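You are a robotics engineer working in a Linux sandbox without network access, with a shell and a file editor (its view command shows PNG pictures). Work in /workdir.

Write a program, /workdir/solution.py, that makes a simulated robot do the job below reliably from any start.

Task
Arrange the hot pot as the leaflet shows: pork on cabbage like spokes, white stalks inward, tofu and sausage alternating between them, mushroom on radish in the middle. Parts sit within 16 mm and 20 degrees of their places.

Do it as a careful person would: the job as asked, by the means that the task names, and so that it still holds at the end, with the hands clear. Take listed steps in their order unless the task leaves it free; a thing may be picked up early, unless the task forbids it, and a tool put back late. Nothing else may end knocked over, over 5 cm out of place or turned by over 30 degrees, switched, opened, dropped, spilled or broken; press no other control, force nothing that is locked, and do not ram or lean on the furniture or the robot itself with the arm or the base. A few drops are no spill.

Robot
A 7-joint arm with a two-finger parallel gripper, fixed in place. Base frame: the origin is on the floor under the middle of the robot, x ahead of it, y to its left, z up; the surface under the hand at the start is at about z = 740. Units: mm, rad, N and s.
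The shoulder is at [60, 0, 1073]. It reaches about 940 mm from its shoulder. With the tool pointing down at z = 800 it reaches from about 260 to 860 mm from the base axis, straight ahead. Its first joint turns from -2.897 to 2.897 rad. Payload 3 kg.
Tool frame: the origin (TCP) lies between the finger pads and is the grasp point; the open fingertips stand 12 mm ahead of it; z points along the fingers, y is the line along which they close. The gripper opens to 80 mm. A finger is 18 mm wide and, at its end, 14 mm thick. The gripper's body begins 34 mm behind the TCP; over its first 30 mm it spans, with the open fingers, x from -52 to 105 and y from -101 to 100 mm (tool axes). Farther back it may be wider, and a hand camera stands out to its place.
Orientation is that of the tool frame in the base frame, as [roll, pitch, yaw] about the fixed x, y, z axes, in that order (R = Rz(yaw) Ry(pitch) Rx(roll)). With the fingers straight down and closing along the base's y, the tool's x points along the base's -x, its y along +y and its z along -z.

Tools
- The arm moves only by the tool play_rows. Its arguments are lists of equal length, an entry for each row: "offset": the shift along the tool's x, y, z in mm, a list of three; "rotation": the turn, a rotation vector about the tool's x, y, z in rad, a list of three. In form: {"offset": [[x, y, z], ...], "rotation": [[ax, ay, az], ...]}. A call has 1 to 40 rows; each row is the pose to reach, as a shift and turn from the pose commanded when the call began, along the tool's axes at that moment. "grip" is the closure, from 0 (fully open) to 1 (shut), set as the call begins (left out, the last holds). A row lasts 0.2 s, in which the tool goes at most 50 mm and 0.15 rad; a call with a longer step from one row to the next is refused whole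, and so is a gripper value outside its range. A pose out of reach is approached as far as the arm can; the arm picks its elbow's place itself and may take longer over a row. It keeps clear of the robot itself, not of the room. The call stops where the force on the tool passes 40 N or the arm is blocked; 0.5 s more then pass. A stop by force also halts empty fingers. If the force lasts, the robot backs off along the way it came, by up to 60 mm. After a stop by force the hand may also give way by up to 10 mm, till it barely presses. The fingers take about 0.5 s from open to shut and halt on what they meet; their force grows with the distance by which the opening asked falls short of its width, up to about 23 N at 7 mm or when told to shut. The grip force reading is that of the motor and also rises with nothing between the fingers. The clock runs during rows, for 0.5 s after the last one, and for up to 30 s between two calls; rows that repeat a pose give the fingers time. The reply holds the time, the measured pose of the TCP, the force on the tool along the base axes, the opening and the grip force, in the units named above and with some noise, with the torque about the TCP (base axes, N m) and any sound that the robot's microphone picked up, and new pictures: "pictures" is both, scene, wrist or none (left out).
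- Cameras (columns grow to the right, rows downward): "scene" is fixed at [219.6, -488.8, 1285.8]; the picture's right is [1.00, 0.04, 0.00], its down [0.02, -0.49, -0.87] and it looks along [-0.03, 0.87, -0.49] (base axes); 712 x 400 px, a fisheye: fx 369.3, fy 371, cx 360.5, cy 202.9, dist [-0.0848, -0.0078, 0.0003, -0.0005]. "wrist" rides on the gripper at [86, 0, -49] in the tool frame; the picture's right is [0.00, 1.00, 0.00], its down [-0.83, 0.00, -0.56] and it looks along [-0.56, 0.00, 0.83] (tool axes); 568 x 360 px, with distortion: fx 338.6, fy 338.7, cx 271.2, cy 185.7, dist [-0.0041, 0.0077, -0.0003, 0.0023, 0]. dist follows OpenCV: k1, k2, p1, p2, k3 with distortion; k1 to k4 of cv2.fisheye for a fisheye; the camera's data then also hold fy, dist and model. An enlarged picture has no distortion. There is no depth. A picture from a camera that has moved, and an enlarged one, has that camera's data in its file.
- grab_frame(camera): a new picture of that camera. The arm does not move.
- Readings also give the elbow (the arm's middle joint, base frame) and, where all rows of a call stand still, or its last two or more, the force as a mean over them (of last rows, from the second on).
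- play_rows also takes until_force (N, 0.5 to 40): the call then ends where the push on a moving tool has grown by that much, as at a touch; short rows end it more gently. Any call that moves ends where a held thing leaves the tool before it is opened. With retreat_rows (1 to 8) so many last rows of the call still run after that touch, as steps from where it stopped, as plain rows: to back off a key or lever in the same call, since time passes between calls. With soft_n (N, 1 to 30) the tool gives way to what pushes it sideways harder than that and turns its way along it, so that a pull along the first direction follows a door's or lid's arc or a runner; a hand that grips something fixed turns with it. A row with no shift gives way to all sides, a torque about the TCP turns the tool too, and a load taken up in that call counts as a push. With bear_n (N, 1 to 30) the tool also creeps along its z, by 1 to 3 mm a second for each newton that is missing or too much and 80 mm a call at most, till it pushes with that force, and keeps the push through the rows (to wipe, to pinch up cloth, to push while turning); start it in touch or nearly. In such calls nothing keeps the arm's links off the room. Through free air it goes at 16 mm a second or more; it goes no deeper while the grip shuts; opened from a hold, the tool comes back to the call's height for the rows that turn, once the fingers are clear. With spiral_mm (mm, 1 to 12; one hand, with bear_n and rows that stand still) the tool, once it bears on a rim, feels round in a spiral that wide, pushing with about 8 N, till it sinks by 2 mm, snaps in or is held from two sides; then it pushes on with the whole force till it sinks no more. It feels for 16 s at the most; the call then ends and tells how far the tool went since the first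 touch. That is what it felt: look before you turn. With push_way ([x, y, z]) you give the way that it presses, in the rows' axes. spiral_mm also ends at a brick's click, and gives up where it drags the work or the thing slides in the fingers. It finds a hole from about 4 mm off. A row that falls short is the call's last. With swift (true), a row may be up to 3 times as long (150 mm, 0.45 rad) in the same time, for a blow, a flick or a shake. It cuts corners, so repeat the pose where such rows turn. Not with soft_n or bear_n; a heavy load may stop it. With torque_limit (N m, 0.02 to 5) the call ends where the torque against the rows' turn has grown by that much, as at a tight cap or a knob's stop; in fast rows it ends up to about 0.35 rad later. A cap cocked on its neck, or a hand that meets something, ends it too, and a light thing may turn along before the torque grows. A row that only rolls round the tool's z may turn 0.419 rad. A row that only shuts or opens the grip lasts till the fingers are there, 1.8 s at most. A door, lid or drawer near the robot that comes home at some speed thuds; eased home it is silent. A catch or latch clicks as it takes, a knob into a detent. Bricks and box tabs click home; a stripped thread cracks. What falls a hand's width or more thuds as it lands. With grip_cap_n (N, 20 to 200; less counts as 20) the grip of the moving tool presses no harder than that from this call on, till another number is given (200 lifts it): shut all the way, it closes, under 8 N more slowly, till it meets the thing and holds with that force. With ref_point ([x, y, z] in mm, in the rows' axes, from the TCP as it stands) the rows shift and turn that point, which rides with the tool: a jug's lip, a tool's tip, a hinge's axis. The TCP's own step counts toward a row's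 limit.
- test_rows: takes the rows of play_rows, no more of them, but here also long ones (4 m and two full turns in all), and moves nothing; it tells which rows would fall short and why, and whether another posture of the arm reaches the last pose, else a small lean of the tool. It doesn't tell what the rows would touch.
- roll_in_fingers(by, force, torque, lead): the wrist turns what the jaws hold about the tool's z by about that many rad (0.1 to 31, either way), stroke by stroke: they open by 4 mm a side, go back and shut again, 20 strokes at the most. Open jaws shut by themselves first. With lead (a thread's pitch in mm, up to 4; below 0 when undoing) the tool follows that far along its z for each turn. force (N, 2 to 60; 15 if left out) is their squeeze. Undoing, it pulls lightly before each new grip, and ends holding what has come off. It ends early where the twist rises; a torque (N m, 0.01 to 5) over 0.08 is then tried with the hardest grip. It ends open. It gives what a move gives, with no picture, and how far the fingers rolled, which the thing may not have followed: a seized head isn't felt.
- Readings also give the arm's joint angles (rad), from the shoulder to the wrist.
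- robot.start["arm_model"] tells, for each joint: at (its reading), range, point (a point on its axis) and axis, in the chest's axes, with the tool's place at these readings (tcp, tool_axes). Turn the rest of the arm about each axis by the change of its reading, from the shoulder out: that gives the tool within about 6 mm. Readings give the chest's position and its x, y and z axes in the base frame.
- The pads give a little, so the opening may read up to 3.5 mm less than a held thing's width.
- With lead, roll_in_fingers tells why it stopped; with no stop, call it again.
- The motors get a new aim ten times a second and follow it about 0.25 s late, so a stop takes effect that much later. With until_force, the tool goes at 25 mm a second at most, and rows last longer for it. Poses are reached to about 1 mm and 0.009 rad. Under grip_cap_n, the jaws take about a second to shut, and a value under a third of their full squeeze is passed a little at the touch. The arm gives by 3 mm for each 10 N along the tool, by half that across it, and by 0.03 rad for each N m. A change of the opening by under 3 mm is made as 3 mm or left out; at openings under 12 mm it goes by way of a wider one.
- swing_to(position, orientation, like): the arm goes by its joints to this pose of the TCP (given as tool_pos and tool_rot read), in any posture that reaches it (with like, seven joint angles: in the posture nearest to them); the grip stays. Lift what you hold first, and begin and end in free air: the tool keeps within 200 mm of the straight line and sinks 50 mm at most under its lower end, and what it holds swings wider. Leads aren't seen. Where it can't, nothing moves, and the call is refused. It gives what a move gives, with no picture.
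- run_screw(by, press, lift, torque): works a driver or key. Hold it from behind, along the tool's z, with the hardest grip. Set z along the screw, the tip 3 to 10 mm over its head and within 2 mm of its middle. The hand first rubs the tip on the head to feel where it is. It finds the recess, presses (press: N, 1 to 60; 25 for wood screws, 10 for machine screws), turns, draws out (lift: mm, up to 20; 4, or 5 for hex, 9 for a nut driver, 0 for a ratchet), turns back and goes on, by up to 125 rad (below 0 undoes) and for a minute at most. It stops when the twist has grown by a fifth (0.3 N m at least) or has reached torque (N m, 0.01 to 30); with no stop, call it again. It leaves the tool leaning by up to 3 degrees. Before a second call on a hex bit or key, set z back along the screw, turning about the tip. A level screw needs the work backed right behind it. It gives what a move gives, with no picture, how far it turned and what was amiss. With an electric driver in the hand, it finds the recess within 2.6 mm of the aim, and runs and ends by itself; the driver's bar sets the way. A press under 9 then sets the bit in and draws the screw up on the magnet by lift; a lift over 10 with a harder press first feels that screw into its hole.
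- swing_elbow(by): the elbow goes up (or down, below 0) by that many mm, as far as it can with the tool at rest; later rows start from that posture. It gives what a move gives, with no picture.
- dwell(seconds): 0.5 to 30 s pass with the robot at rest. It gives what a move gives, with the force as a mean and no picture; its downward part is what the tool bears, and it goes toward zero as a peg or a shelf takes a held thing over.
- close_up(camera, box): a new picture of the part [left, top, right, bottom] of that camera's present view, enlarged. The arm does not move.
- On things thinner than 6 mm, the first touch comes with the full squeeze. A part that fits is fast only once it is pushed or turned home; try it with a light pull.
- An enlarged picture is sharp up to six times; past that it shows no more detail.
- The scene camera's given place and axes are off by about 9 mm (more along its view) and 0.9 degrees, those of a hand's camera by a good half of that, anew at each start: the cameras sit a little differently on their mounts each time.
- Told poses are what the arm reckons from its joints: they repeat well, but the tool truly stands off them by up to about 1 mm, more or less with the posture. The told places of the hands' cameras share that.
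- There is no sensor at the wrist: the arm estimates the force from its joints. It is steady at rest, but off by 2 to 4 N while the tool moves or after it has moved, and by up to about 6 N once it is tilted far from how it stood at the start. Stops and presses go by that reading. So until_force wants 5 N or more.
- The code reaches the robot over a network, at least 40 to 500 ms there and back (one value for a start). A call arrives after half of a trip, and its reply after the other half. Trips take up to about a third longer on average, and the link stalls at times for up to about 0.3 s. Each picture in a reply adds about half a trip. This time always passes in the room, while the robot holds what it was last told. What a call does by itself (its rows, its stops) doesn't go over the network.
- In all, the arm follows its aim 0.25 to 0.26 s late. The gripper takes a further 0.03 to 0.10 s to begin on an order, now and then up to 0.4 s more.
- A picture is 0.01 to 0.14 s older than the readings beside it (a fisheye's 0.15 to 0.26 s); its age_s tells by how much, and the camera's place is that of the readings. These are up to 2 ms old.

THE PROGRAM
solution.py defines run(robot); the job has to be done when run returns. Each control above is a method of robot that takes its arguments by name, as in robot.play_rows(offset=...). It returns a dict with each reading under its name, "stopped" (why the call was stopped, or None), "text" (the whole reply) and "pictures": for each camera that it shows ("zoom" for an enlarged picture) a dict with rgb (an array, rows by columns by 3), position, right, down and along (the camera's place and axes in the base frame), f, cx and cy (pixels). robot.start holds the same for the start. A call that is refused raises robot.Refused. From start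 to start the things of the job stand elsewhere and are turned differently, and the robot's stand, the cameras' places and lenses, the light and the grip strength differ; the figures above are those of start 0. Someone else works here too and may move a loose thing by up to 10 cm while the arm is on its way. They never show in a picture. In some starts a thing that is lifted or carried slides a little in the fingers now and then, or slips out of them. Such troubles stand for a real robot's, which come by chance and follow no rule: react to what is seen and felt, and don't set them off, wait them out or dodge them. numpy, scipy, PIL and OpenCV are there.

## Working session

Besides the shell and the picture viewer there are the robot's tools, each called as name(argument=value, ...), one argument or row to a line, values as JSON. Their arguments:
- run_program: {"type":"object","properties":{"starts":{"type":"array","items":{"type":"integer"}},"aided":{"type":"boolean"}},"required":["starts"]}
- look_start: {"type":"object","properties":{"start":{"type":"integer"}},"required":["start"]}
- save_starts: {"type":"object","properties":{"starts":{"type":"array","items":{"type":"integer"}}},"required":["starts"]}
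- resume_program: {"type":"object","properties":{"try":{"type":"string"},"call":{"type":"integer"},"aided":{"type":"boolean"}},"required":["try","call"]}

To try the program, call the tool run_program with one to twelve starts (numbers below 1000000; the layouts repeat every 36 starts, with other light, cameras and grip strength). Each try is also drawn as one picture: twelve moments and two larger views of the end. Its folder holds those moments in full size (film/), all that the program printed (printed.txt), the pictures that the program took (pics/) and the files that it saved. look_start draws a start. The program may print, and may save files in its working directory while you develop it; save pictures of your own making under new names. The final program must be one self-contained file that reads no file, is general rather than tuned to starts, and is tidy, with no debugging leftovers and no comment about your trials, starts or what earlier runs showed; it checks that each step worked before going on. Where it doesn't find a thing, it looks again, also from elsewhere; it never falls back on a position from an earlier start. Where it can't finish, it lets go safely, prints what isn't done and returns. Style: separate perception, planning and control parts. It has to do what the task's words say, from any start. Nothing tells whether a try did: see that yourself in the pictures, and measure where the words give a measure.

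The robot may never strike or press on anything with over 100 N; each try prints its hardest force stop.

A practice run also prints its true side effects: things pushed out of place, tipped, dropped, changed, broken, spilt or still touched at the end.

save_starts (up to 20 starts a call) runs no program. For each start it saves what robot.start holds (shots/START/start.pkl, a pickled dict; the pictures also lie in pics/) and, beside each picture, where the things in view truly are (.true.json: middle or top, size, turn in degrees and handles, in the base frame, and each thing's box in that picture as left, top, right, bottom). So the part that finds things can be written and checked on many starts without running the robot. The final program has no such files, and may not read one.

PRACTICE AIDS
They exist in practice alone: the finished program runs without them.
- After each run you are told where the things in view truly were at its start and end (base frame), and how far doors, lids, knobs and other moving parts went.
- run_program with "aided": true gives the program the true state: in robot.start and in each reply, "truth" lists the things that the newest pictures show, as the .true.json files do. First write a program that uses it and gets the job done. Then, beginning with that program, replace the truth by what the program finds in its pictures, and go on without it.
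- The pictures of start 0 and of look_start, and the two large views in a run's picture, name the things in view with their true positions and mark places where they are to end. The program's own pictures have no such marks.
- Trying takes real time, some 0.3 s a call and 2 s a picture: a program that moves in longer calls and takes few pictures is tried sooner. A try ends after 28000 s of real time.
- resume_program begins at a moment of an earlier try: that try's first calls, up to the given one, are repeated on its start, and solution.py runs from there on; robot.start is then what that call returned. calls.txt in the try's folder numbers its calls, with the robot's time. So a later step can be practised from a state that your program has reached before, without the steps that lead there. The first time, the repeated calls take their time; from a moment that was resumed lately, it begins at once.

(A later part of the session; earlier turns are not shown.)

```bash
cd /workdir; ls runs | tail -30; wc -l src/*; cat dev/build.sh
```

```text
007_start8
008_start0
009_start1
009_start2
009_start3
009_start5
009_start6
009_start7
010_start12
010_start13
010_start14
010_start15
010_start16
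010_start17
010_start18
010_start19
010_start20
010_start21
011_start1
011_start3
012_start2
012_start3
013_start44
013_start8
014_start1
014_start19
014_start2
014_start6
014_start7
014_start8
  230 src/a_head.py
  215 src/b_view.py
  280 src/c_scene.py
  226 src/d_find.py
  308 src/e_plan.py
  114 src/f_control.py
  338 src/g_job.py
 1711 total
#!/bin/bash
cd /workdir; cat src/*.py > solution.py; [ "$1" = final ] || cat dev/wrap.py >> solution.py; python3 -c "import ast;ast.parse(open('solution.py').read())"; python3 -m pyflakes solution.py 2>/dev/null | head; wc -l solution.py
```

```bash
cd /workdir; cat src/g_job.py
```

```text
# ======================================================================================================
# The job
# ======================================================================================================

MOST_TRIES = 12
MOST_SEARCHES = 10
MOST_SURVEYS = 8
HIGH_Z = 1080.0


class Cook:
    """Fills the leaflet's places in its order. Every step starts from what was last seen, so mishaps are mended."""

    def __init__(self, robot):
        self.arm = Arm(robot)
        self.scene = self.finder = self.planner = None
        self.needs_survey, self.needs_check = True, True
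        self.surveys = self.searches = 0
        self.tries = Counter()

    # -------------------------------------------------------------------------------------------- looking

    def view_from_above(self, point, distance, yaw, slant):
        """A view from so high up that nothing on the counter is in the way."""
        self.arm.follow([viewpoint(np.asarray(point, float), distance, yaw, slant)], 80, slack=60)
        return self.arm.view()

    def find_pot(self):
        """The pot's middle and four views of it from all round."""
        ahead = azimuth(self.arm.pose[:3, 3])
        for bearing in ahead + np.array([0, -0.5, -1.0, 0.5, -1.5, 1.0]):
            point = SHOULDER * (1, 1, 0) + (500 * np.cos(bearing), 500 * np.sin(bearing), 765)
            centre = spot_pot(self.view_from_above(point, 480, bearing, 0.49))
            if centre is not None:
                centre = spot_pot(self.view_from_above((*centre, 770), 430, azimuth(centre), 0.18))
            if centre is not None:
                return centre, [self.view_from_above((*centre, 770), 435, azimuth(centre) + yaw, slant)
                                for yaw, slant in ((-1.3, 0.52), (0, 0.18), (1.5, 0.52), (3.1, 0.26))]
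        raise Setback("the pot is not to be seen")

    def survey(self):
        """Finds the pot, the camera's true place on the hand, the furniture and the food."""
        self.surveys += 1
        if self.scene:
            self.stand_back()
        self.arm.follow([raised(self.arm.pose, HIGH_Z + 40)], 80)
        centre, pot_views = self.find_pot()
        counter = self.scene.counter if self.scene else pot_pose(pot_views, Palette(pot_views), centre)
        others = [self.view_from_above(apply(counter, [(x, y, 15)])[0], 430, heading(counter) + np.pi / 2, slant)
                  for x, y, slant in ((350, -90, 0.26), (350, 100, 0.52), (0, 200, 0.52),
                                      (-350, 100, 0.52), (-350, -90, 0.26))]
        calibration = calibrate(pot_views, others, centre)
        if calibration is None:
            raise Setback("the views of the pot do not agree")
        self.arm.mount, centre = calibration
        views = pot_views + others
        for view in views:
            view.correct(self.arm.mount)
            view.mask_fingers()
        palette = Palette(views)
        for view in views:
            palette.classify(view)
        pot = pot_pose(pot_views, palette, centre)
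        self.scene = self.scene or Scene(pot, find_borders(views, pot))
        self.scene.move_pot(pot)
        self.finder, self.planner = Finder(self.scene, palette), Planner(self.scene)
        self.finder.find_furniture(views)
        self.finder.discover(views, self.scene.counter[:3, 3], (640, 400))
        self.needs_survey = False

    def route(self, start, goal, points, pieces, before=(), after=()):
        """A clear route that the arm can follow, with what comes before and after it, or None."""
        routes = itertools.islice(self.planner.routes(start, goal, points, pieces), 2)
        return next((route for route in routes if self.arm.can_follow([*before, *route, *after])), None)

    def stand_back(self):
        """Takes the hand high above the pot, and the elbow up."""
        self.arm.rise()
        middle = self.scene.pot[:3, 3]
        goal = pose_of([*middle[:2], HIGH_Z], spin(azimuth(middle) + WRIST_MIDDLE) @ DOWN)
        route = self.route(self.arm.pose, goal, hand_points(80), self.scene.pieces)
        self.arm.follow(route or [raised(self.arm.pose, HIGH_Z), goal], 80, slack=60)
        if self.arm.elbow_sags:
            self.arm.lift_elbow()

    def watch_pot(self, view):
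        if self.surveys < MOST_SURVEYS and self.finder.pot_has_moved(view):
            self.needs_survey = True
            raise Setback("the pot has moved")

    def watch_pieces(self, view, around, pieces):
        for piece in pieces:
            if apart(piece.centre, around) < 90 and piece.alarms < 2 and self.finder.has_moved(piece, view):
                piece.alarms += 1
                self.scene.doubt(piece)
                raise Setback(f"a piece of {piece.kind.name} has moved")

    def look(self, point, distance, reach, wanted=None):
        """Looks at a point from two sides and takes in what is around it."""
        views = []
        for _ in range(2):
            hands = self.planner.viewpoints(point, distance, self.arm.pose, views, wanted)[:24]
            routes = (self.route(self.arm.pose, hand, hand_points(80), self.scene.pieces) for hand in hands)
            route = next((route for route in routes if route), None)
            if route is None:
                self.stand_back()
                raise Setback("there is no place to look from")
            self.arm.follow(route, 80)
            views.append(self.arm.view())
            self.watch_pot(views[-1])
        self.finder.update(views, point, reach, wanted)
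        return views

    def inspect(self, piece):
        return self.look(piece.centre, 220, 80, piece)

    def search(self):
        """Looks for missing pieces where one was last seen, and then all over the counter."""
        self.searches += 1
        start = self.scene.pot[:3, 3] if self.scene.lost_at is None else self.scene.lost_at
        start = np.array([*start[:2], TABLE_Z + 15])
        points = apply(self.scene.counter, list(itertools.product((-450, -240, 0, 240, 450), (-100, 100), [15])))
        for point in [start, *sorted(points, key=lambda point: apart(point, start))]:
            if self.scene.incomplete:
                self.look(point, 330, 170)
        self.scene.lost_at = None
        self.needs_survey = self.scene.incomplete or self.searches % 3 == 0

    # ------------------------------------------------------------------------------------------- carrying

    def choose(self, piece, goal):
        """The best move that the arm can make all through, with the route to its beginning, or None."""
        self.planner.refused = []
        others, start = self.scene.besides(piece), self.arm.pose
        for move in itertools.islice(self.planner.moves(piece, goal), 25):
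            if not self.planner.finish(piece.kind, move, goal, others):
                continue
            route = self.route(start, move.hover, hand_points(80), self.scene.pieces, after=[move.pick, move.hover])
            if route is None:
                self.planner.refused.append(move.pick)
            elif self.route(move.hover, raised(move.put, CARRY_Z), move.loaded(piece.kind), others, route, [move.put]):
                return move, route
            else:
                self.planner.refused.append(move.put)
        return None

    def check_load(self, piece, move):
        """Makes sure that a piece is in the fingers and notes how it lies there. Returns the view without it."""
        view = self.arm.view()
        grasp = self.finder.in_hand(piece.kind, view, move.grasp)
        if grasp is None and not self.arm.squeezes:
            self.let_go(piece, move)
            raise Setback(f"the {piece.kind.name} has slipped out")
        if grasp is not None:
            move.grasp = grasp
        view.mask(apply(view.tool @ np.linalg.inv(move.grasp), piece.kind.solid.corners), 10)
        return view

    def take(self, piece, move):
        self.arm.descend(move.pick, move.way_out, slack=4)
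        for grip in move.grips:
            self.arm.set_fingers(grip)
            if self.arm.squeezes:
                return
            self.arm.set_fingers(move.release)
        self.scene.doubt(piece)
        raise Setback(f"the fingers closed on no {piece.kind.name}")

    def bring(self, piece, move, goal):
        """Lifts a piece that is held and brings it down to its goal."""
        others, planned = self.scene.besides(piece), move.grasp
        check = functools.partial(self.check_load, piece, move)
        self.arm.rise(check)
        if not self.arm.squeezes:
            check()
        route = self.route(self.arm.pose, raised(move.put, CARRY_Z), move.loaded(piece.kind), others, after=[move.put])
        if route is None:
            raise Setback(f"there is no way on with the {piece.kind.name}")
        self.arm.follow(route, check=check)
        view = check()
        self.watch_pot(view)
        self.watch_pieces(view, move.put[:3, 3], others)
        if move.grasp is not planned:
            if not (self.planner.finish(piece.kind, move, goal, others)
                    and self.arm.can_follow([raised(move.put, CARRY_Z), move.put])):
                raise Setback(f"the {piece.kind.name} has slid too far in the fingers")
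            self.arm.follow([raised(move.put, CARRY_Z)], check=check)
        self.arm.descend(move.put, UP, slack=7, check=check)

    def bring_back(self, piece, move):
        """Brings a piece that is held back down to where it lay."""
        check = functools.partial(self.check_load, piece, move)
        self.arm.rise(check)
        move.pick = shifted(piece.pose @ move.grasp, UP)
        routes = self.planner.routes(self.arm.pose, move.hover, move.loaded(piece.kind), self.scene.besides(piece))
        self.arm.follow(next(routes, [move.hover]), check=check)
        self.arm.descend(move.pick, move.way_out, slack=np.inf, check=check)

    def let_go(self, piece, move):
        if self.arm.asked < move.release:
            self.arm.set_fingers(move.release)
            piece.pose = self.scene.lowered(piece, self.arm.pose @ np.linalg.inv(move.grasp))
            self.scene.doubt(piece)

    def carry(self, piece, goal, views):
        """Takes a piece to a goal, after a last look from just above it. Tells whether there was a way to try."""
        choice = self.choose(piece, goal)
        if choice is None:
            return False
        move, route = choice
        self.arm.follow(route, move.opening)
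        view = self.arm.view()
        self.watch_pieces(view, piece.centre, self.scene.pieces)
        shift = self.finder.refine(piece, [*views, view])
        move.pick = shifted(move.pick, shift * (np.linalg.norm(shift) < 4))
        try:
            self.take(piece, move)
            self.bring(piece, move, goal)
            piece.setbacks = 0
        except Setback:
            piece.setbacks += 1
            if self.arm.asked < move.release:
                self.bring_back(piece, move)
            raise
        finally:
            self.let_go(piece, move)
            self.arm.rise()
        return True

    def set_aside(self, piece, views):
        """Lays a piece upright on a free spot or, if it is on its side and that can't be done, as it lies."""
        piece.times_aside += 1
        return any(self.carry(piece, self.planner.goal_aside(piece, upright), views)
                   for upright in (True, False)[:1 + int(piece.tilt > 1)])

    # ------------------------------------------------------------------------------------------- deciding

    def occupant(self, place):
        """The piece that sits rightly at a place, or None. What has been hard to mend may use more of the margin."""
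        if place is None or place.base and not self.occupant(place.base):
            return None
        limits = (11, 0.2) if self.tries[place] < 4 else (14.5, 0.31)
        pose = place.pose(self.scene.pot)
        return next((piece for piece in self.scene.pieces
                     if piece.kind is place.kind and np.less(misplacement(piece, pose), limits).all()), None)

    def spare(self, kind):
        settled = [self.occupant(place) for place in PLACES]
        return [piece for piece in self.scene.pieces if piece.kind is kind and piece not in settled]

    def next_place(self):
        return next((place for place in PLACES if not self.occupant(place) and self.tries[place] < MOST_TRIES
                     and self.spare(place.kind) and (not place.base or self.occupant(place.base))), None)

    def crowding(self, piece, place):
        """The neighbour that most likely leaves the fingers no room: at the piece or, if that lies free, at its place."""
        others, middle = self.scene.besides(piece), place.pose(self.scene.pot)[:3, 3]
        near = [other for other in others if apart(other.centre, piece.centre) < piece.kind.solid.radius + 40]
        if near:
            return min(near, key=lambda other: apart(other.centre, piece.centre) + 20 * other.setbacks)
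        homes = {self.occupant(home): home.pose(self.scene.pot) for home in PLACES}
        misses = {other: misplacement(other, homes[other])[0] if other in homes else np.inf
                  for other in others if apart(other.centre, middle) < 75}
        return max((other for other in misses if misses[other] > 6), key=misses.get, default=None)

    def clear_away(self, piece):
        piece = (self.scene.lying_on(piece) + [piece])[0]
        views = self.inspect(piece)
        if piece in self.scene.pieces and not self.set_aside(piece, views):
            piece.setbacks += 1

    def fill(self, place):
        """Does the next thing that helps to fill a place."""
        self.tries[place] += 1
        pose, base = place.pose(self.scene.pot), self.occupant(place.base)
        piece = min(self.spare(place.kind), key=lambda piece: (
            apart(piece.centre, pose[:3, 3]) + 300 * (piece.setbacks + piece.tilt) - 500 * self.scene.in_pot(piece)))
        in_the_way = self.scene.lying_on(piece) + [
            other for other in self.scene.besides(piece) if other is not base
            and place.kind.solid.distance(pose, apply(other.pose, other.kind.solid.middles) - 4 * UP).min() < 2]
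        if in_the_way:
            return self.clear_away(in_the_way[0])
        views = self.inspect(piece)
        if piece not in self.scene.pieces or self.occupant(place):
            return
        if self.carry(piece, self.planner.goal_at(place, base), views):
            return
        piece.setbacks += 1
        if piece.setbacks == 1:
            self.stand_back()
        elif not (piece.times_aside < 3 + 2 * (piece.tilt > 1) and self.set_aside(piece, views)):
            neighbour = self.crowding(piece, place)
            if neighbour:
                self.clear_away(neighbour)

    def step(self):
        """Does what is due next. Tells whether there was anything."""
        if self.needs_survey and self.surveys < MOST_SURVEYS:
            self.survey()
        elif self.scene is None:
            return False
        elif self.arm.elbow_sags:
            self.stand_back()
        elif self.scene.doubted:
            piece = self.scene.doubted.pop()
            if piece in self.scene.pieces:
                self.inspect(piece)
        elif (self.scene.incomplete and self.searches < MOST_SEARCHES
              and (self.scene.lost_at is not None or not self.next_place())):
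            self.search()
        elif self.next_place():
            self.needs_check = True
            self.fill(self.next_place())
        elif self.needs_check:
            self.look(self.scene.pot[:3, 3] + 25 * UP, 340, 140)
            self.needs_check = False
        else:
            return False
        return True


def run(robot):
    cook = Cook(robot)
    for _ in range(len(PLACES) * MOST_TRIES * 2):
        try:
            if not cook.step():
                break
        except Setback as setback:
            print(f"Trying again: {setback}.")
    if cook.scene is None:
        print("Not done: nothing was arranged, because the pot was not found.")
        return
    with contextlib.suppress(Setback):
        cook.stand_back()
    undone = [str(place) for place in PLACES if not cook.occupant(place)]
    print("Not done: " + ", ".join(undone) + "." if undone else "The hot pot is arranged.")
```

```bash
cd /workdir; cat src/a_head.py src/b_view.py
```

```text
"""Arranges a hot pot as its leaflet shows, working from the wrist camera alone.

The file has five parts: what is known beforehand, perception, planning, control and the job itself.
Lengths are in mm, angles in rad, and poses are 4 x 4 matrices in the base frame.
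"""
import contextlib
import functools
import itertools
from collections import Counter
from dataclasses import dataclass

import cv2
import numpy as np
from scipy import ndimage
from scipy.spatial import ConvexHull
from scipy.spatial.transform import Rotation


# ======================================================================================================
# Geometry
# ======================================================================================================

UP = np.array([0.0, 0.0, 1.0])


def turn(vector):
    return Rotation.from_rotvec(vector).as_matrix()


def spin(angle):
    return turn(np.multiply.outer(angle, UP))


def pose_of(position=(0, 0, 0), rotation=np.eye(3)):
    position, rotation = np.asarray(position, float), np.asarray(rotation, float)
    pose = np.zeros(np.broadcast_shapes(position.shape[:-1], rotation.shape[:-2]) + (4, 4))
    pose[..., :3, :3], pose[..., :3, 3], pose[..., 3, 3] = rotation, position, 1
    return pose


def apply(pose, points):
    return np.asarray(points, float) @ np.swapaxes(pose[..., :3, :3], -1, -2) + pose[..., None, :3, 3]


def shifted(pose, offset):
    return pose_of(pose[..., :3, 3] + offset, pose[..., :3, :3])


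def wrapped(angle, period=2 * np.pi):
    return (angle + period / 2) % period - period / 2


def heading(pose):
    return np.arctan2(pose[..., 1, 0], pose[..., 0, 0])


def unit(vectors):
    return vectors / np.maximum(np.linalg.norm(vectors, axis=-1, keepdims=True), 1e-9)


def apart(a, b):
    """The distance between two points, seen from above."""
    return np.linalg.norm(a[..., :2] - b[..., :2], axis=-1)


def angle_between(a, b):
    return np.arctan2(np.linalg.norm(np.cross(a, b), axis=-1), np.sum(a * b, axis=-1))


def circle(radius, count):
    angles = np.arange(count) * 2 * np.pi / count
    return radius * np.column_stack([np.cos(angles), np.sin(angles)])


def rectangle(left, right, half_width, step):
    corners = np.array([(left, -half_width), (right, -half_width), (right, half_width), (left, half_width)], float)
    return np.vstack([np.linspace(a, b, int(np.ceil(apart(a, b) / step)), endpoint=False)
                      for a, b in zip(corners, np.roll(corners, -1, axis=0))])


def mirrored(half_outline):
    return [(x, side * y) for x, y in half_outline for side in (1, -1)]


def layers(*outlines_at_heights):
    return np.array([(x, y, z) for outline, z in outlines_at_heights for x, y in outline], float)


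class Solid:
    """A convex body, given by its corners. Its edges are kept as short segments."""

    def __init__(self, corners, step=4.0):
        self.corners = np.asarray(corners, float)
        self.size = np.ptp(self.corners, axis=0)
        self.radius = np.linalg.norm(self.corners, axis=1).max()
        hull = ConvexHull(self.corners)
        self.planes, face_of = np.unique(hull.equations.round(5) + 0.0, axis=0, return_inverse=True)
        middles, spans, sides = [], [], []
        for triangle, neighbours in enumerate(hull.neighbors):
            for opposite, other in enumerate(neighbours):
                if face_of[triangle] < face_of[other]:
                    a, b = self.corners[np.delete(hull.simplices[triangle], opposite)]
                    count = int(np.ceil(np.linalg.norm(b - a) / step))
                    middles += [a + (b - a) * (k + 0.5) / count for k in range(count)]
                    spans += [(b - a) / count] * count
                    sides += [(face_of[triangle], face_of[other])] * count
        self.middles, self.spans, self.sides = np.array(middles), np.array(spans), np.array(sides)
        self.sharp = angle_between(*self.planes[self.sides.T, :3]) > 1.0
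        upper = self.planes[self.planes[:, 2] > 0.5]
        spread = (np.outer(np.arange(90), (0.7549, 0.5698)) % 1 - 0.5) * self.size[:2] * 0.9
        top = np.column_stack([spread, (-(spread @ upper[:, :2].T + upper[:, 3]) / upper[:, 2]).min(axis=1, initial=999)])
        self.top = top[self.distance(np.eye(4), top * (1.1, 1.1, 0)) < 0]

    @classmethod
    def prism(cls, outline, height, step=4.0):
        return cls(layers((outline, -height / 2), (outline, height / 2)), step)

    @classmethod
    def box(cls, x, y, z, step=4.0):
        return cls.prism(mirrored([(-x / 2, y / 2), (x / 2, y / 2)]), z, step)

    def depth(self, rotations):
        """How far the body's lowest point lies under its middle."""
        return -(rotations[..., 2, :3] @ self.corners.T).min(axis=-1)

    def distance(self, pose, points):
        """How far the points are outside the body at this pose, at the least; negative inside."""
        normals = self.planes[:, :3] @ pose[:3, :3].T
        return (points @ normals.T + (self.planes[:, 3] - normals @ pose[:3, 3])).max(axis=-1)


# ======================================================================================================
# What is known beforehand: the things, the leaflet's plan and the hand
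# ======================================================================================================

TABLE_Z = 740.0
POT_RADIUS, POT_RIM_Z = 148.9, 791.0
POT_FLOOR_RADIUS, POT_FLOOR_Z = 134.5, 746.0
HANDLE_LINE = np.array([(155, 33, 787), (171, 29, 787), (176, 23, 787), (176, 0, 787)], float)
HANDLE = Solid(layers(*[(mirrored([(147, 39), (181, 33)]), z) for z in (42, 52)]))
BOARD = Solid.box(235, 300, 12, step=10)
LEAFLET = Solid(layers((mirrored([(-210, 96), (210, 96)]), 0), (mirrored([(-210, 1), (210, 1)]), 265)), step=12)


@dataclass(frozen=True, eq=False)
class Kind:
    name: str
    solid: Solid
    count: int
    symmetry: int      # like positions in a full turn about its own z; 0 for round things
    least: float       # the least quality of a fit that is believed
    across: tuple      # openings that hold it unharmed, the gentlest first
    along: tuple = ()  # the same for a grip on its ends
    taper: float = 0   # how much wider it gets with each mm along its x


CABBAGE = Kind("cabbage", Solid.prism(mirrored(
    [(-39, 9), (-35, 14), (-28, 16.5), (-10, 18.7), (24, 21), (33, 18), (39, 10)]), 16),
    6, 1, 0.55, (35, 33.5), taper=0.1)
PORK = Kind("pork", Solid.prism(mirrored(
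    [(-30.7, 8), (-29.2, 13), (-24, 15.3), (24, 15.3), (29.2, 13), (30.7, 8)]), 12),
    6, 1, 0.5, (31, 29.7), (57, 55.5, 54))
TOFU = Kind("tofu", Solid.box(31.2, 31.2, 24), 3, 4, 0.55, (29,), (29,))
SAUSAGE = Kind("sausage", Solid.prism(circle(16.2, 20), 20, step=6), 3, 0, 0.45, (29.3,))
RADISH = Kind("radish", Solid.prism(circle(28, 24), 18, step=8), 1, 0, 0.52, (51.5,))
MUSHROOM = Kind("mushroom", Solid(layers(
    (circle(20, 16), -9.5), (circle(22, 16), -4), (circle(17.5, 16), 4), (circle(8, 16), 9)), step=9),
    1, 0, 0.33, (41, 39.3, 38))
KINDS = (CABBAGE, PORK, RADISH, MUSHROOM, TOFU, SAUSAGE)


@dataclass(frozen=True, eq=False)
class Place:
    """Where the leaflet wants a piece: so far from the pot's middle, so many degrees from a handle."""
    kind: Kind
    radius: float
    degrees: float
    base: "Place" = None

    def pose(self, pot):
        floor = POT_FLOOR_Z - TABLE_Z + (self.base.kind.solid.size[2] if self.base else 0)
        return (pot @ pose_of(rotation=spin(np.radians(self.degrees)))
                @ pose_of((self.radius, 0, floor + self.kind.solid.size[2] / 2)))

    def __str__(self):
        return f"{self.kind.name} at {self.degrees} degrees" if self.radius else f"{self.kind.name} in the middle"


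MIDDLE = Place(RADISH, 0, 0)
SPOKES = [Place(CABBAGE, 87, degrees) for degrees in range(0, 360, 60)]
PLACES = [MIDDLE, *SPOKES,
          *[Place(SAUSAGE, 105, degrees) for degrees in (90, 210, 330)],
          *[Place(TOFU, 105, degrees) for degrees in (30, 150, 270)],
          Place(MUSHROOM, 0, 0, MIDDLE), *[Place(PORK, 83, spoke.degrees, spoke) for spoke in SPOKES]]

# Colours as (redness, blueness, log brightness) against the counter's wood, each with its spread.
COLOURS = {
    "wood": [((0.0, 0.0, -0.05), (0.1, 0.09, 0.22)), ((-0.1, -0.1, -0.65), (0.14, 0.14, 0.35))],
    "teal": [((-1.4, 0.84, -0.4), (0.2, 0.16, 0.25)), ((-1.25, 0.65, -1.1), (0.25, 0.22, 0.4))],
    "brown": [((0.25, 0.06, -0.8), (0.14, 0.14, 0.25)), ((0.35, -0.1, -1.3), (0.16, 0.15, 0.25))],
    "pot": [((-0.71, 0.6, -0.75), (0.13, 0.11, 0.22)), ((-0.45, 0.38, -1.45), (0.2, 0.15, 0.3))],
    "cabbage": [((-0.3, 0.35, 0.05), (0.15, 0.18, 0.18)), ((-0.5, -0.35, 0.0), (0.16, 0.2, 0.25)),
                ((-0.95, -0.7, -0.1), (0.22, 0.25, 0.3)), ((-0.95, -0.5, -0.9), (0.25, 0.3, 0.35))],
    "pork": [((-0.05, 0.26, -0.05), (0.12, 0.09, 0.22)), ((0.26, 0.2, -0.25), (0.13, 0.1, 0.2)),
             ((0.6, 0.15, -0.4), (0.15, 0.1, 0.25)), ((0.6, -0.35, -0.9), (0.22, 0.2, 0.3))],
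    "tofu": [((-0.26, 0.3, 0.0), (0.09, 0.09, 0.2)), ((-0.5, 0.2, -0.6), (0.18, 0.11, 0.3))],
    "sausage": [((0.12, 0.45, -0.8), (0.22, 0.14, 0.3)), ((0.3, 0.1, -1.5), (0.22, 0.18, 0.3))],
    "radish": [((-0.35, 0.62, 0.17), (0.14, 0.18, 0.15)), ((-0.5, 0.1, -0.45), (0.15, 0.2, 0.3))],
    "mushroom": [((0.75, -0.15, -1.0), (0.17, 0.16, 0.25)), ((1.0, -0.42, -1.55), (0.17, 0.16, 0.3))],
}
SURFACES = ("wood", "teal", "brown", "pot")

# Corners of one finger's two parts, in the tool frame with the jaws shut.
FINGER_PARTS = (layers((itertools.product((-7, 7), (0, 15)), 11.5), (itertools.product((-9, 9), (0, 15.5)), 7),
                       (itertools.product((-9, 9), (0, 16)), -8)),
                layers((itertools.product((-10, 10), (1, 17)), -7), (itertools.product((-11, 11), (3, 32)), -34)))
# Points of the open finger that the camera sees innermost and topmost.
FINGER_MARKS = np.array([(-7, 40, 10), (7.4, 47, 10)])
# Points on one finger, on its pad and on the rest of the hand and wrist, for keeping them clear of things.
FINGER = layers(*[((rectangle(-1, 1, 1, 0.7) + (0, 1)) * (wide, thick / 2), z)
                  for z, wide, thick in [(12, 8, 14), (8, 9, 15), (3, 9, 15), (-2, 9, 15), (-7, 9, 15),
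                                         (-12, 10, 19), (-17, 10, 22), (-23, 11, 26), (-29, 11, 28)]])
PAD = np.array([(x, 0, z) for x in np.linspace(-7, 7, 5) for z in np.linspace(-6, 11, 12)])
HAND = layers((rectangle(-20, 20, 101, 6), -34), (rectangle(-25, 25, 101, 30), -70), (rectangle(-25, 25, 101, 30), -112),
              (rectangle(75, 110, 24, 8), -50), (rectangle(25, 112, 24, 25), -90),
              (rectangle(-52, -30, 16, 8), -43), (rectangle(-52, -30, 16, 32), -87),
              (circle(88, 8), -130), (circle(55, 8), -190), (circle(55, 8), -250))
CAMERA_PLACE, CAMERA_SLANT = np.array([86.0, 0.0, -49.0]), 0.596
SHOULDER = np.array([60.0, 0.0, 1073.0])
WRIST_BACK, WRIST_OFFSET, WRIST_MIDDLE = 207.0, 88.0, np.pi / 4


# ======================================================================================================
# Perception
# ======================================================================================================

def ramp(value, low, high):
    return np.clip((value - low) / (high - low), 0, 1)


def blur(image, sigma):
    return cv2.GaussianBlur(image, (0, 0), sigma)


def gradient(image):
    return cv2.Sobel(image, cv2.CV_32F, 1, 0, scale=1 / 8), cv2.Sobel(image, cv2.CV_32F, 0, 1, scale=1 / 8)


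def tool_pose(reading):
    return pose_of(reading["tool_pos"], Rotation.from_euler("xyz", reading["tool_rot"]).as_matrix())


class View:
    """An undistorted wrist picture, with the pose of the camera and of the tool."""

    def __init__(self, picture, tool, gap):
        self.lens = np.array([[picture["f"], 0, picture["cx"]],
                              [0, picture.get("fy", picture["f"]), picture["cy"]], [0, 0, 1]])
        self.rgb = np.ascontiguousarray(picture["rgb"])
        self.valid = np.ones(self.rgb.shape[:2], np.uint8)
        if picture.get("dist") is not None:
            maps = cv2.initUndistortRectifyMap(self.lens, np.array(picture["dist"], float), None, self.lens,
                                               self.valid.shape[::-1], cv2.CV_32FC1)
            self.rgb = cv2.remap(self.rgb, *maps, cv2.INTER_CUBIC, borderMode=cv2.BORDER_REPLICATE)
            self.valid = cv2.remap(self.valid, *maps, cv2.INTER_NEAREST)
        axes = np.column_stack([picture["right"], picture["down"], picture["along"]])
        self.told = self.camera = pose_of(apply(tool, [CAMERA_PLACE])[0], Rotation.from_matrix(axes).as_matrix())
        self.tool, self.gap = tool, gap
        self.shares = None

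    @property
    def eye(self):
        return self.camera[:3, 3]

    def correct(self, mount):
        self.camera = self.told @ pose_of(mount[:3], turn(mount[3:6]))

    def project(self, points):
        image = (points - self.eye) @ self.camera[:3, :3] @ self.lens.T
        return image[..., :2] / np.maximum(image[..., 2:], 1e-3)

    def onto_plane(self, pixels, z):
        rays = np.column_stack([pixels, np.ones(len(pixels))]) @ np.linalg.inv(self.lens).T @ self.camera[:3, :3].T
        return self.eye[:2] + rays[:, :2] * (z - self.eye[2]) / np.minimum(rays[:, 2:], -1e-3)

    def sample(self, image, points):
        """The image's values where a 2-D array of points appears; 0 outside the picture."""
        pixels = np.clip(self.project(points), -1e4, 1e4).astype(np.float32)
        return cv2.remap(image, pixels[..., 0], pixels[..., 1], cv2.INTER_LINEAR)

    def covered_by(self, corners, margin=0):
        """The mask of the pixels that a convex body with these corners covers."""
        depth = (corners - self.eye) @ self.camera[:3, 2] - 10
        cuts = [a + (b - a) * da / (da - db) for a, da in zip(corners, depth) if da > 0
                for b, db in zip(corners, depth) if db <= 0]
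        mask = np.zeros_like(self.valid)
        if (depth > 0).any():
            outline = cv2.convexHull(self.project(np.vstack([corners[depth > 0], *cuts])).round().astype(np.int32))
            cv2.fillConvexPoly(mask, outline, 1)
            if margin:
                cv2.polylines(mask, [outline], True, 1, 2 * margin)
        return mask > 0

    def mask(self, corners, margin):
        self.valid[self.covered_by(corners, margin)] = 0

    def mask_fingers(self):
        for side, part in itertools.product((1, -1), FINGER_PARTS):
            self.mask(apply(self.tool, (part + (0, self.gap / 2, 0)) * (1, side, 1)), 3)


class Palette:
    """Tells materials apart. Colours are taken against the counter's wood, which evens out light and camera."""

    def __init__(self, views):
        pixels = np.vstack([blur(v.rgb, 1)[::4, ::4].reshape(-1, 3) for v in views]).astype(float) + 1
        green = pixels[:, 1]
        red, blue = np.log(pixels[:, 0] / green), np.log(pixels[:, 2] / green)
        wood = (green > 90) & (-0.6 < blue) & (blue < -0.1) & (-0.08 < red) & (red < 0.35)
        usual = np.median(blue[wood & (green > 150) & (green < 215)])
        wood &= (usual - 0.15 < blue) & (blue < usual + 0.06 + 0.003 * np.maximum(green - 200, 0))
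        self.level = np.median(green[wood])
        bins = [(level, wood & (abs(green - level) <= 4)) for level in range(100, 256, 8)]
        levels, reds, blues = np.array([(level, np.median(red[members]), np.median(blue[members]))
                                        for level, members in bins if members.sum() > 60]).T
        scale = np.arange(256.0)
        unclipped = levels * np.exp(reds) < 250
        self.red = scale * np.exp(np.interp(scale, levels[unclipped], reds[unclipped]))
        self.blue = scale * np.exp(np.interp(scale, levels, blues))
        self.unit = np.maximum(scale - self.blue, 8) + 4

    def features(self, rgb):
        green = rgb[..., 1].round().astype(int)
        return ((rgb[..., 0] - np.minimum(self.red[green], 255)) / self.unit[green],
                (rgb[..., 2] - self.blue[green]) / self.unit[green])

    def classify(self, view):
        """Stores in the view how likely each pixel is of each material."""
        rgb = blur(view.rgb.astype(np.float32), 0.7)
        green = rgb[..., 1].round().astype(np.uint8)
        brightness = np.log((np.arange(256) + 4) / self.level)
        glare = 1 + ramp(np.arange(256), 235, 255)
        view.shares = {}
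        for name, shades in COLOURS.items():
            view.shares[name] = 0
            for (red, blue, light), spread in shades:
                red_spread, blue_spread = (np.hypot(s * self.unit * glare, 1.5) for s in spread[:2])
                tables = [np.minimum(self.red + red * self.unit, 255), 1 / red_spread,
                          np.minimum(self.blue + blue * self.unit, 255), 1 / blue_spread,
                          ((brightness - light) / spread[2]) ** 2]
                red_mean, red_gain, blue_mean, blue_gain, miss = (cv2.LUT(green, np.float32(t)) for t in tables)
                miss += ((rgb[..., 0] - red_mean) * red_gain) ** 2 + ((rgb[..., 2] - blue_mean) * blue_gain) ** 2
                view.shares[name] += np.float32(1 / len(shades) / np.prod(spread)) / (1 + miss / 8) ** 5.5
        view.backdrop = sum(view.shares[name] for name in SURFACES) + 0.02
        view.clutter = sum(view.shares[kind.name] for kind in KINDS)


def likeness(view, name):
    """For each pixel, the chance that it shows this material and not what is usually around it."""
    own = view.shares[name]
    rest = view.backdrop - own + view.clutter if name in SURFACES else view.backdrop + 0.25 * (view.clutter - own)
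    return own / (own + rest)


class Patch:
    """The part of a view around one thing, seen head on and prepared for scoring outlines of that thing."""

    def __init__(self, view, chance, valid, centre, reach, grain=0.6):
        along = (centre - view.eye) / np.linalg.norm(centre - view.eye)
        right = np.cross(view.camera[:3, 1], along)
        right /= np.linalg.norm(right)
        self.axes = np.column_stack([right, np.cross(along, right), along])
        self.eye, self.half, self.grain = view.eye, int(reach / grain), grain
        self.focal = np.linalg.norm(centre - view.eye) / grain
        lens = np.array([[self.focal, 0, self.half], [0, self.focal, self.half], [0, 0, 1]])
        to_view = view.lens @ view.camera[:3, :3].T @ self.axes @ np.linalg.inv(lens)

        def warp(image, border=cv2.BORDER_REPLICATE):
            return cv2.warpPerspective(image, to_view, (2 * self.half + 1,) * 2,
                                       flags=cv2.INTER_LINEAR | cv2.WARP_INVERSE_MAP, borderMode=border)

        valid = warp(valid.astype(np.float32), cv2.BORDER_CONSTANT)
        valid[[0, -1]] = valid[:, [0, -1]] = 0
        seen = cv2.erode(valid, np.ones((7, 7)), borderValue=0)
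        self.chance = warp(chance)
        inward = sum(np.dstack(gradient(blur(self.chance * valid, s) / (blur(valid, s) + 1e-3))) * s * 2.5 * share
                     for s, share in ((1.7, 0.35), (4, 0.35), (9, 0.3)))
        logs = np.log(blur(warp(view.rgb).astype(np.float32), 1.2) + 25)
        gx, gy = gradient(np.dstack([logs[..., 1], 2 * (logs[..., 0] - logs[..., 1]), 2 * (logs[..., 2] - logs[..., 1])]))
        energy = (gx ** 2 + gy ** 2).sum(axis=2)
        scale = 1 / np.sqrt((energy + 1e-5) * (2 * blur(energy, 4) + 4e-4))
        across = np.dstack([(gx ** 2 - gy ** 2).sum(axis=2) * scale, 2 * (gx * gy).sum(axis=2) * scale])
        self.field = np.dstack([inward, across, np.ones_like(seen)]) * seen[..., None]
        self.grey = np.dstack([blur(logs[..., 1], 1.2), np.ones_like(seen)]) * seen[..., None]

    def pixels(self, flat):
        index = np.clip(flat * self.focal + self.half + 0.5, 0, 2 * self.half).astype(int)
        return index[..., 1], index[..., 0]

    def pattern(self, solid, poses):
        """For each pose, the pattern on the body's top, with no mean and a length of 1 if it is distinct."""
        points = (apply(poses, solid.top) - self.eye) @ self.axes
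        grey, seen = np.moveaxis(self.grey[self.pixels(points[..., :2] / points[..., 2:])], -1, 0)
        grey = grey - seen * (grey.sum(axis=1) / (seen.sum(axis=1) + 1e-6))[:, None]
        shown = ramp(-poses[:, :3, 2] @ self.axes[:, 2], 0.1, 0.3)
        return grey * (shown / np.sqrt((grey ** 2).sum(axis=1) + 0.04 ** 2 * len(solid.top)))[:, None]

    def match(self, solid, poses):
        """For each pose: how well the picture bears out the body's outline, and the share of it that is in view."""
        rotations = self.axes.T @ poses[:, :3, :3]
        centres = (poses[:, :3, 3] - self.eye) @ self.axes
        eyes = -np.einsum("nij,ni->nj", rotations, centres)
        facing = eyes @ solid.planes[:, :3].T + solid.planes[:, 3] > 0
        first, second = facing[:, solid.sides[:, 0]], facing[:, solid.sides[:, 1]]
        which, edge = np.nonzero((first != second) | (first & solid.sharp))
        outline = (first != second)[which, edge]
        points = np.einsum("mij,mj->mi", rotations[which], solid.middles[edge]) + centres[which]
        spans = np.einsum("mij,mj->mi", rotations[which], solid.spans[edge])
        flat = points[:, :2] / points[:, 2:]
        tangent = (spans[:, :2] - flat * spans[:, 2:]) / points[:, 2:]
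        length = np.linalg.norm(tangent, axis=1) + 1e-12
        nx, ny = tangent[:, 1] / length, -tangent[:, 0] / length
        inside = (centres[:, :2] / centres[:, 2:])[which] - flat
        sign = np.sign(nx * inside[:, 0] + ny * inside[:, 1]) * outline
        values = self.field[self.pixels(flat)]
        colour = sign * (values[:, 0] * nx + values[:, 1] * ny)
        edges = (values[:, 2] * (nx * nx - ny * ny) + values[:, 3] * 2 * nx * ny) * np.where(outline, 0.35, 0.25)
        girth = np.bincount(which, length * outline, len(poses)) + 1e-9
        return (np.bincount(which, (colour + edges) * length, len(poses)) / girth,
                np.bincount(which, values[:, 4] * length * outline, len(poses)) / girth)


def evolve(score, population, rounds, rng):
    """Differential evolution. Returns the best member and its score."""
    scores = score(population)
    for _ in range(rounds):
        count = len(population)
        leaders = population[np.argsort(-scores)[rng.integers(max(count // 6, 1), size=count)]]
        a, b = population[rng.integers(count, size=(2, count))]
        trial = population + rng.uniform(0.3, 0.9, (count, 1)) * (leaders - population + a - b)
        trial = np.where(rng.random(trial.shape) < 0.85, trial, population)
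        trial_scores = score(trial)
        better = trial_scores > scores
        population[better], scores[better] = trial[better], trial_scores[better]
    return population[scores.argmax()], scores.max()
```

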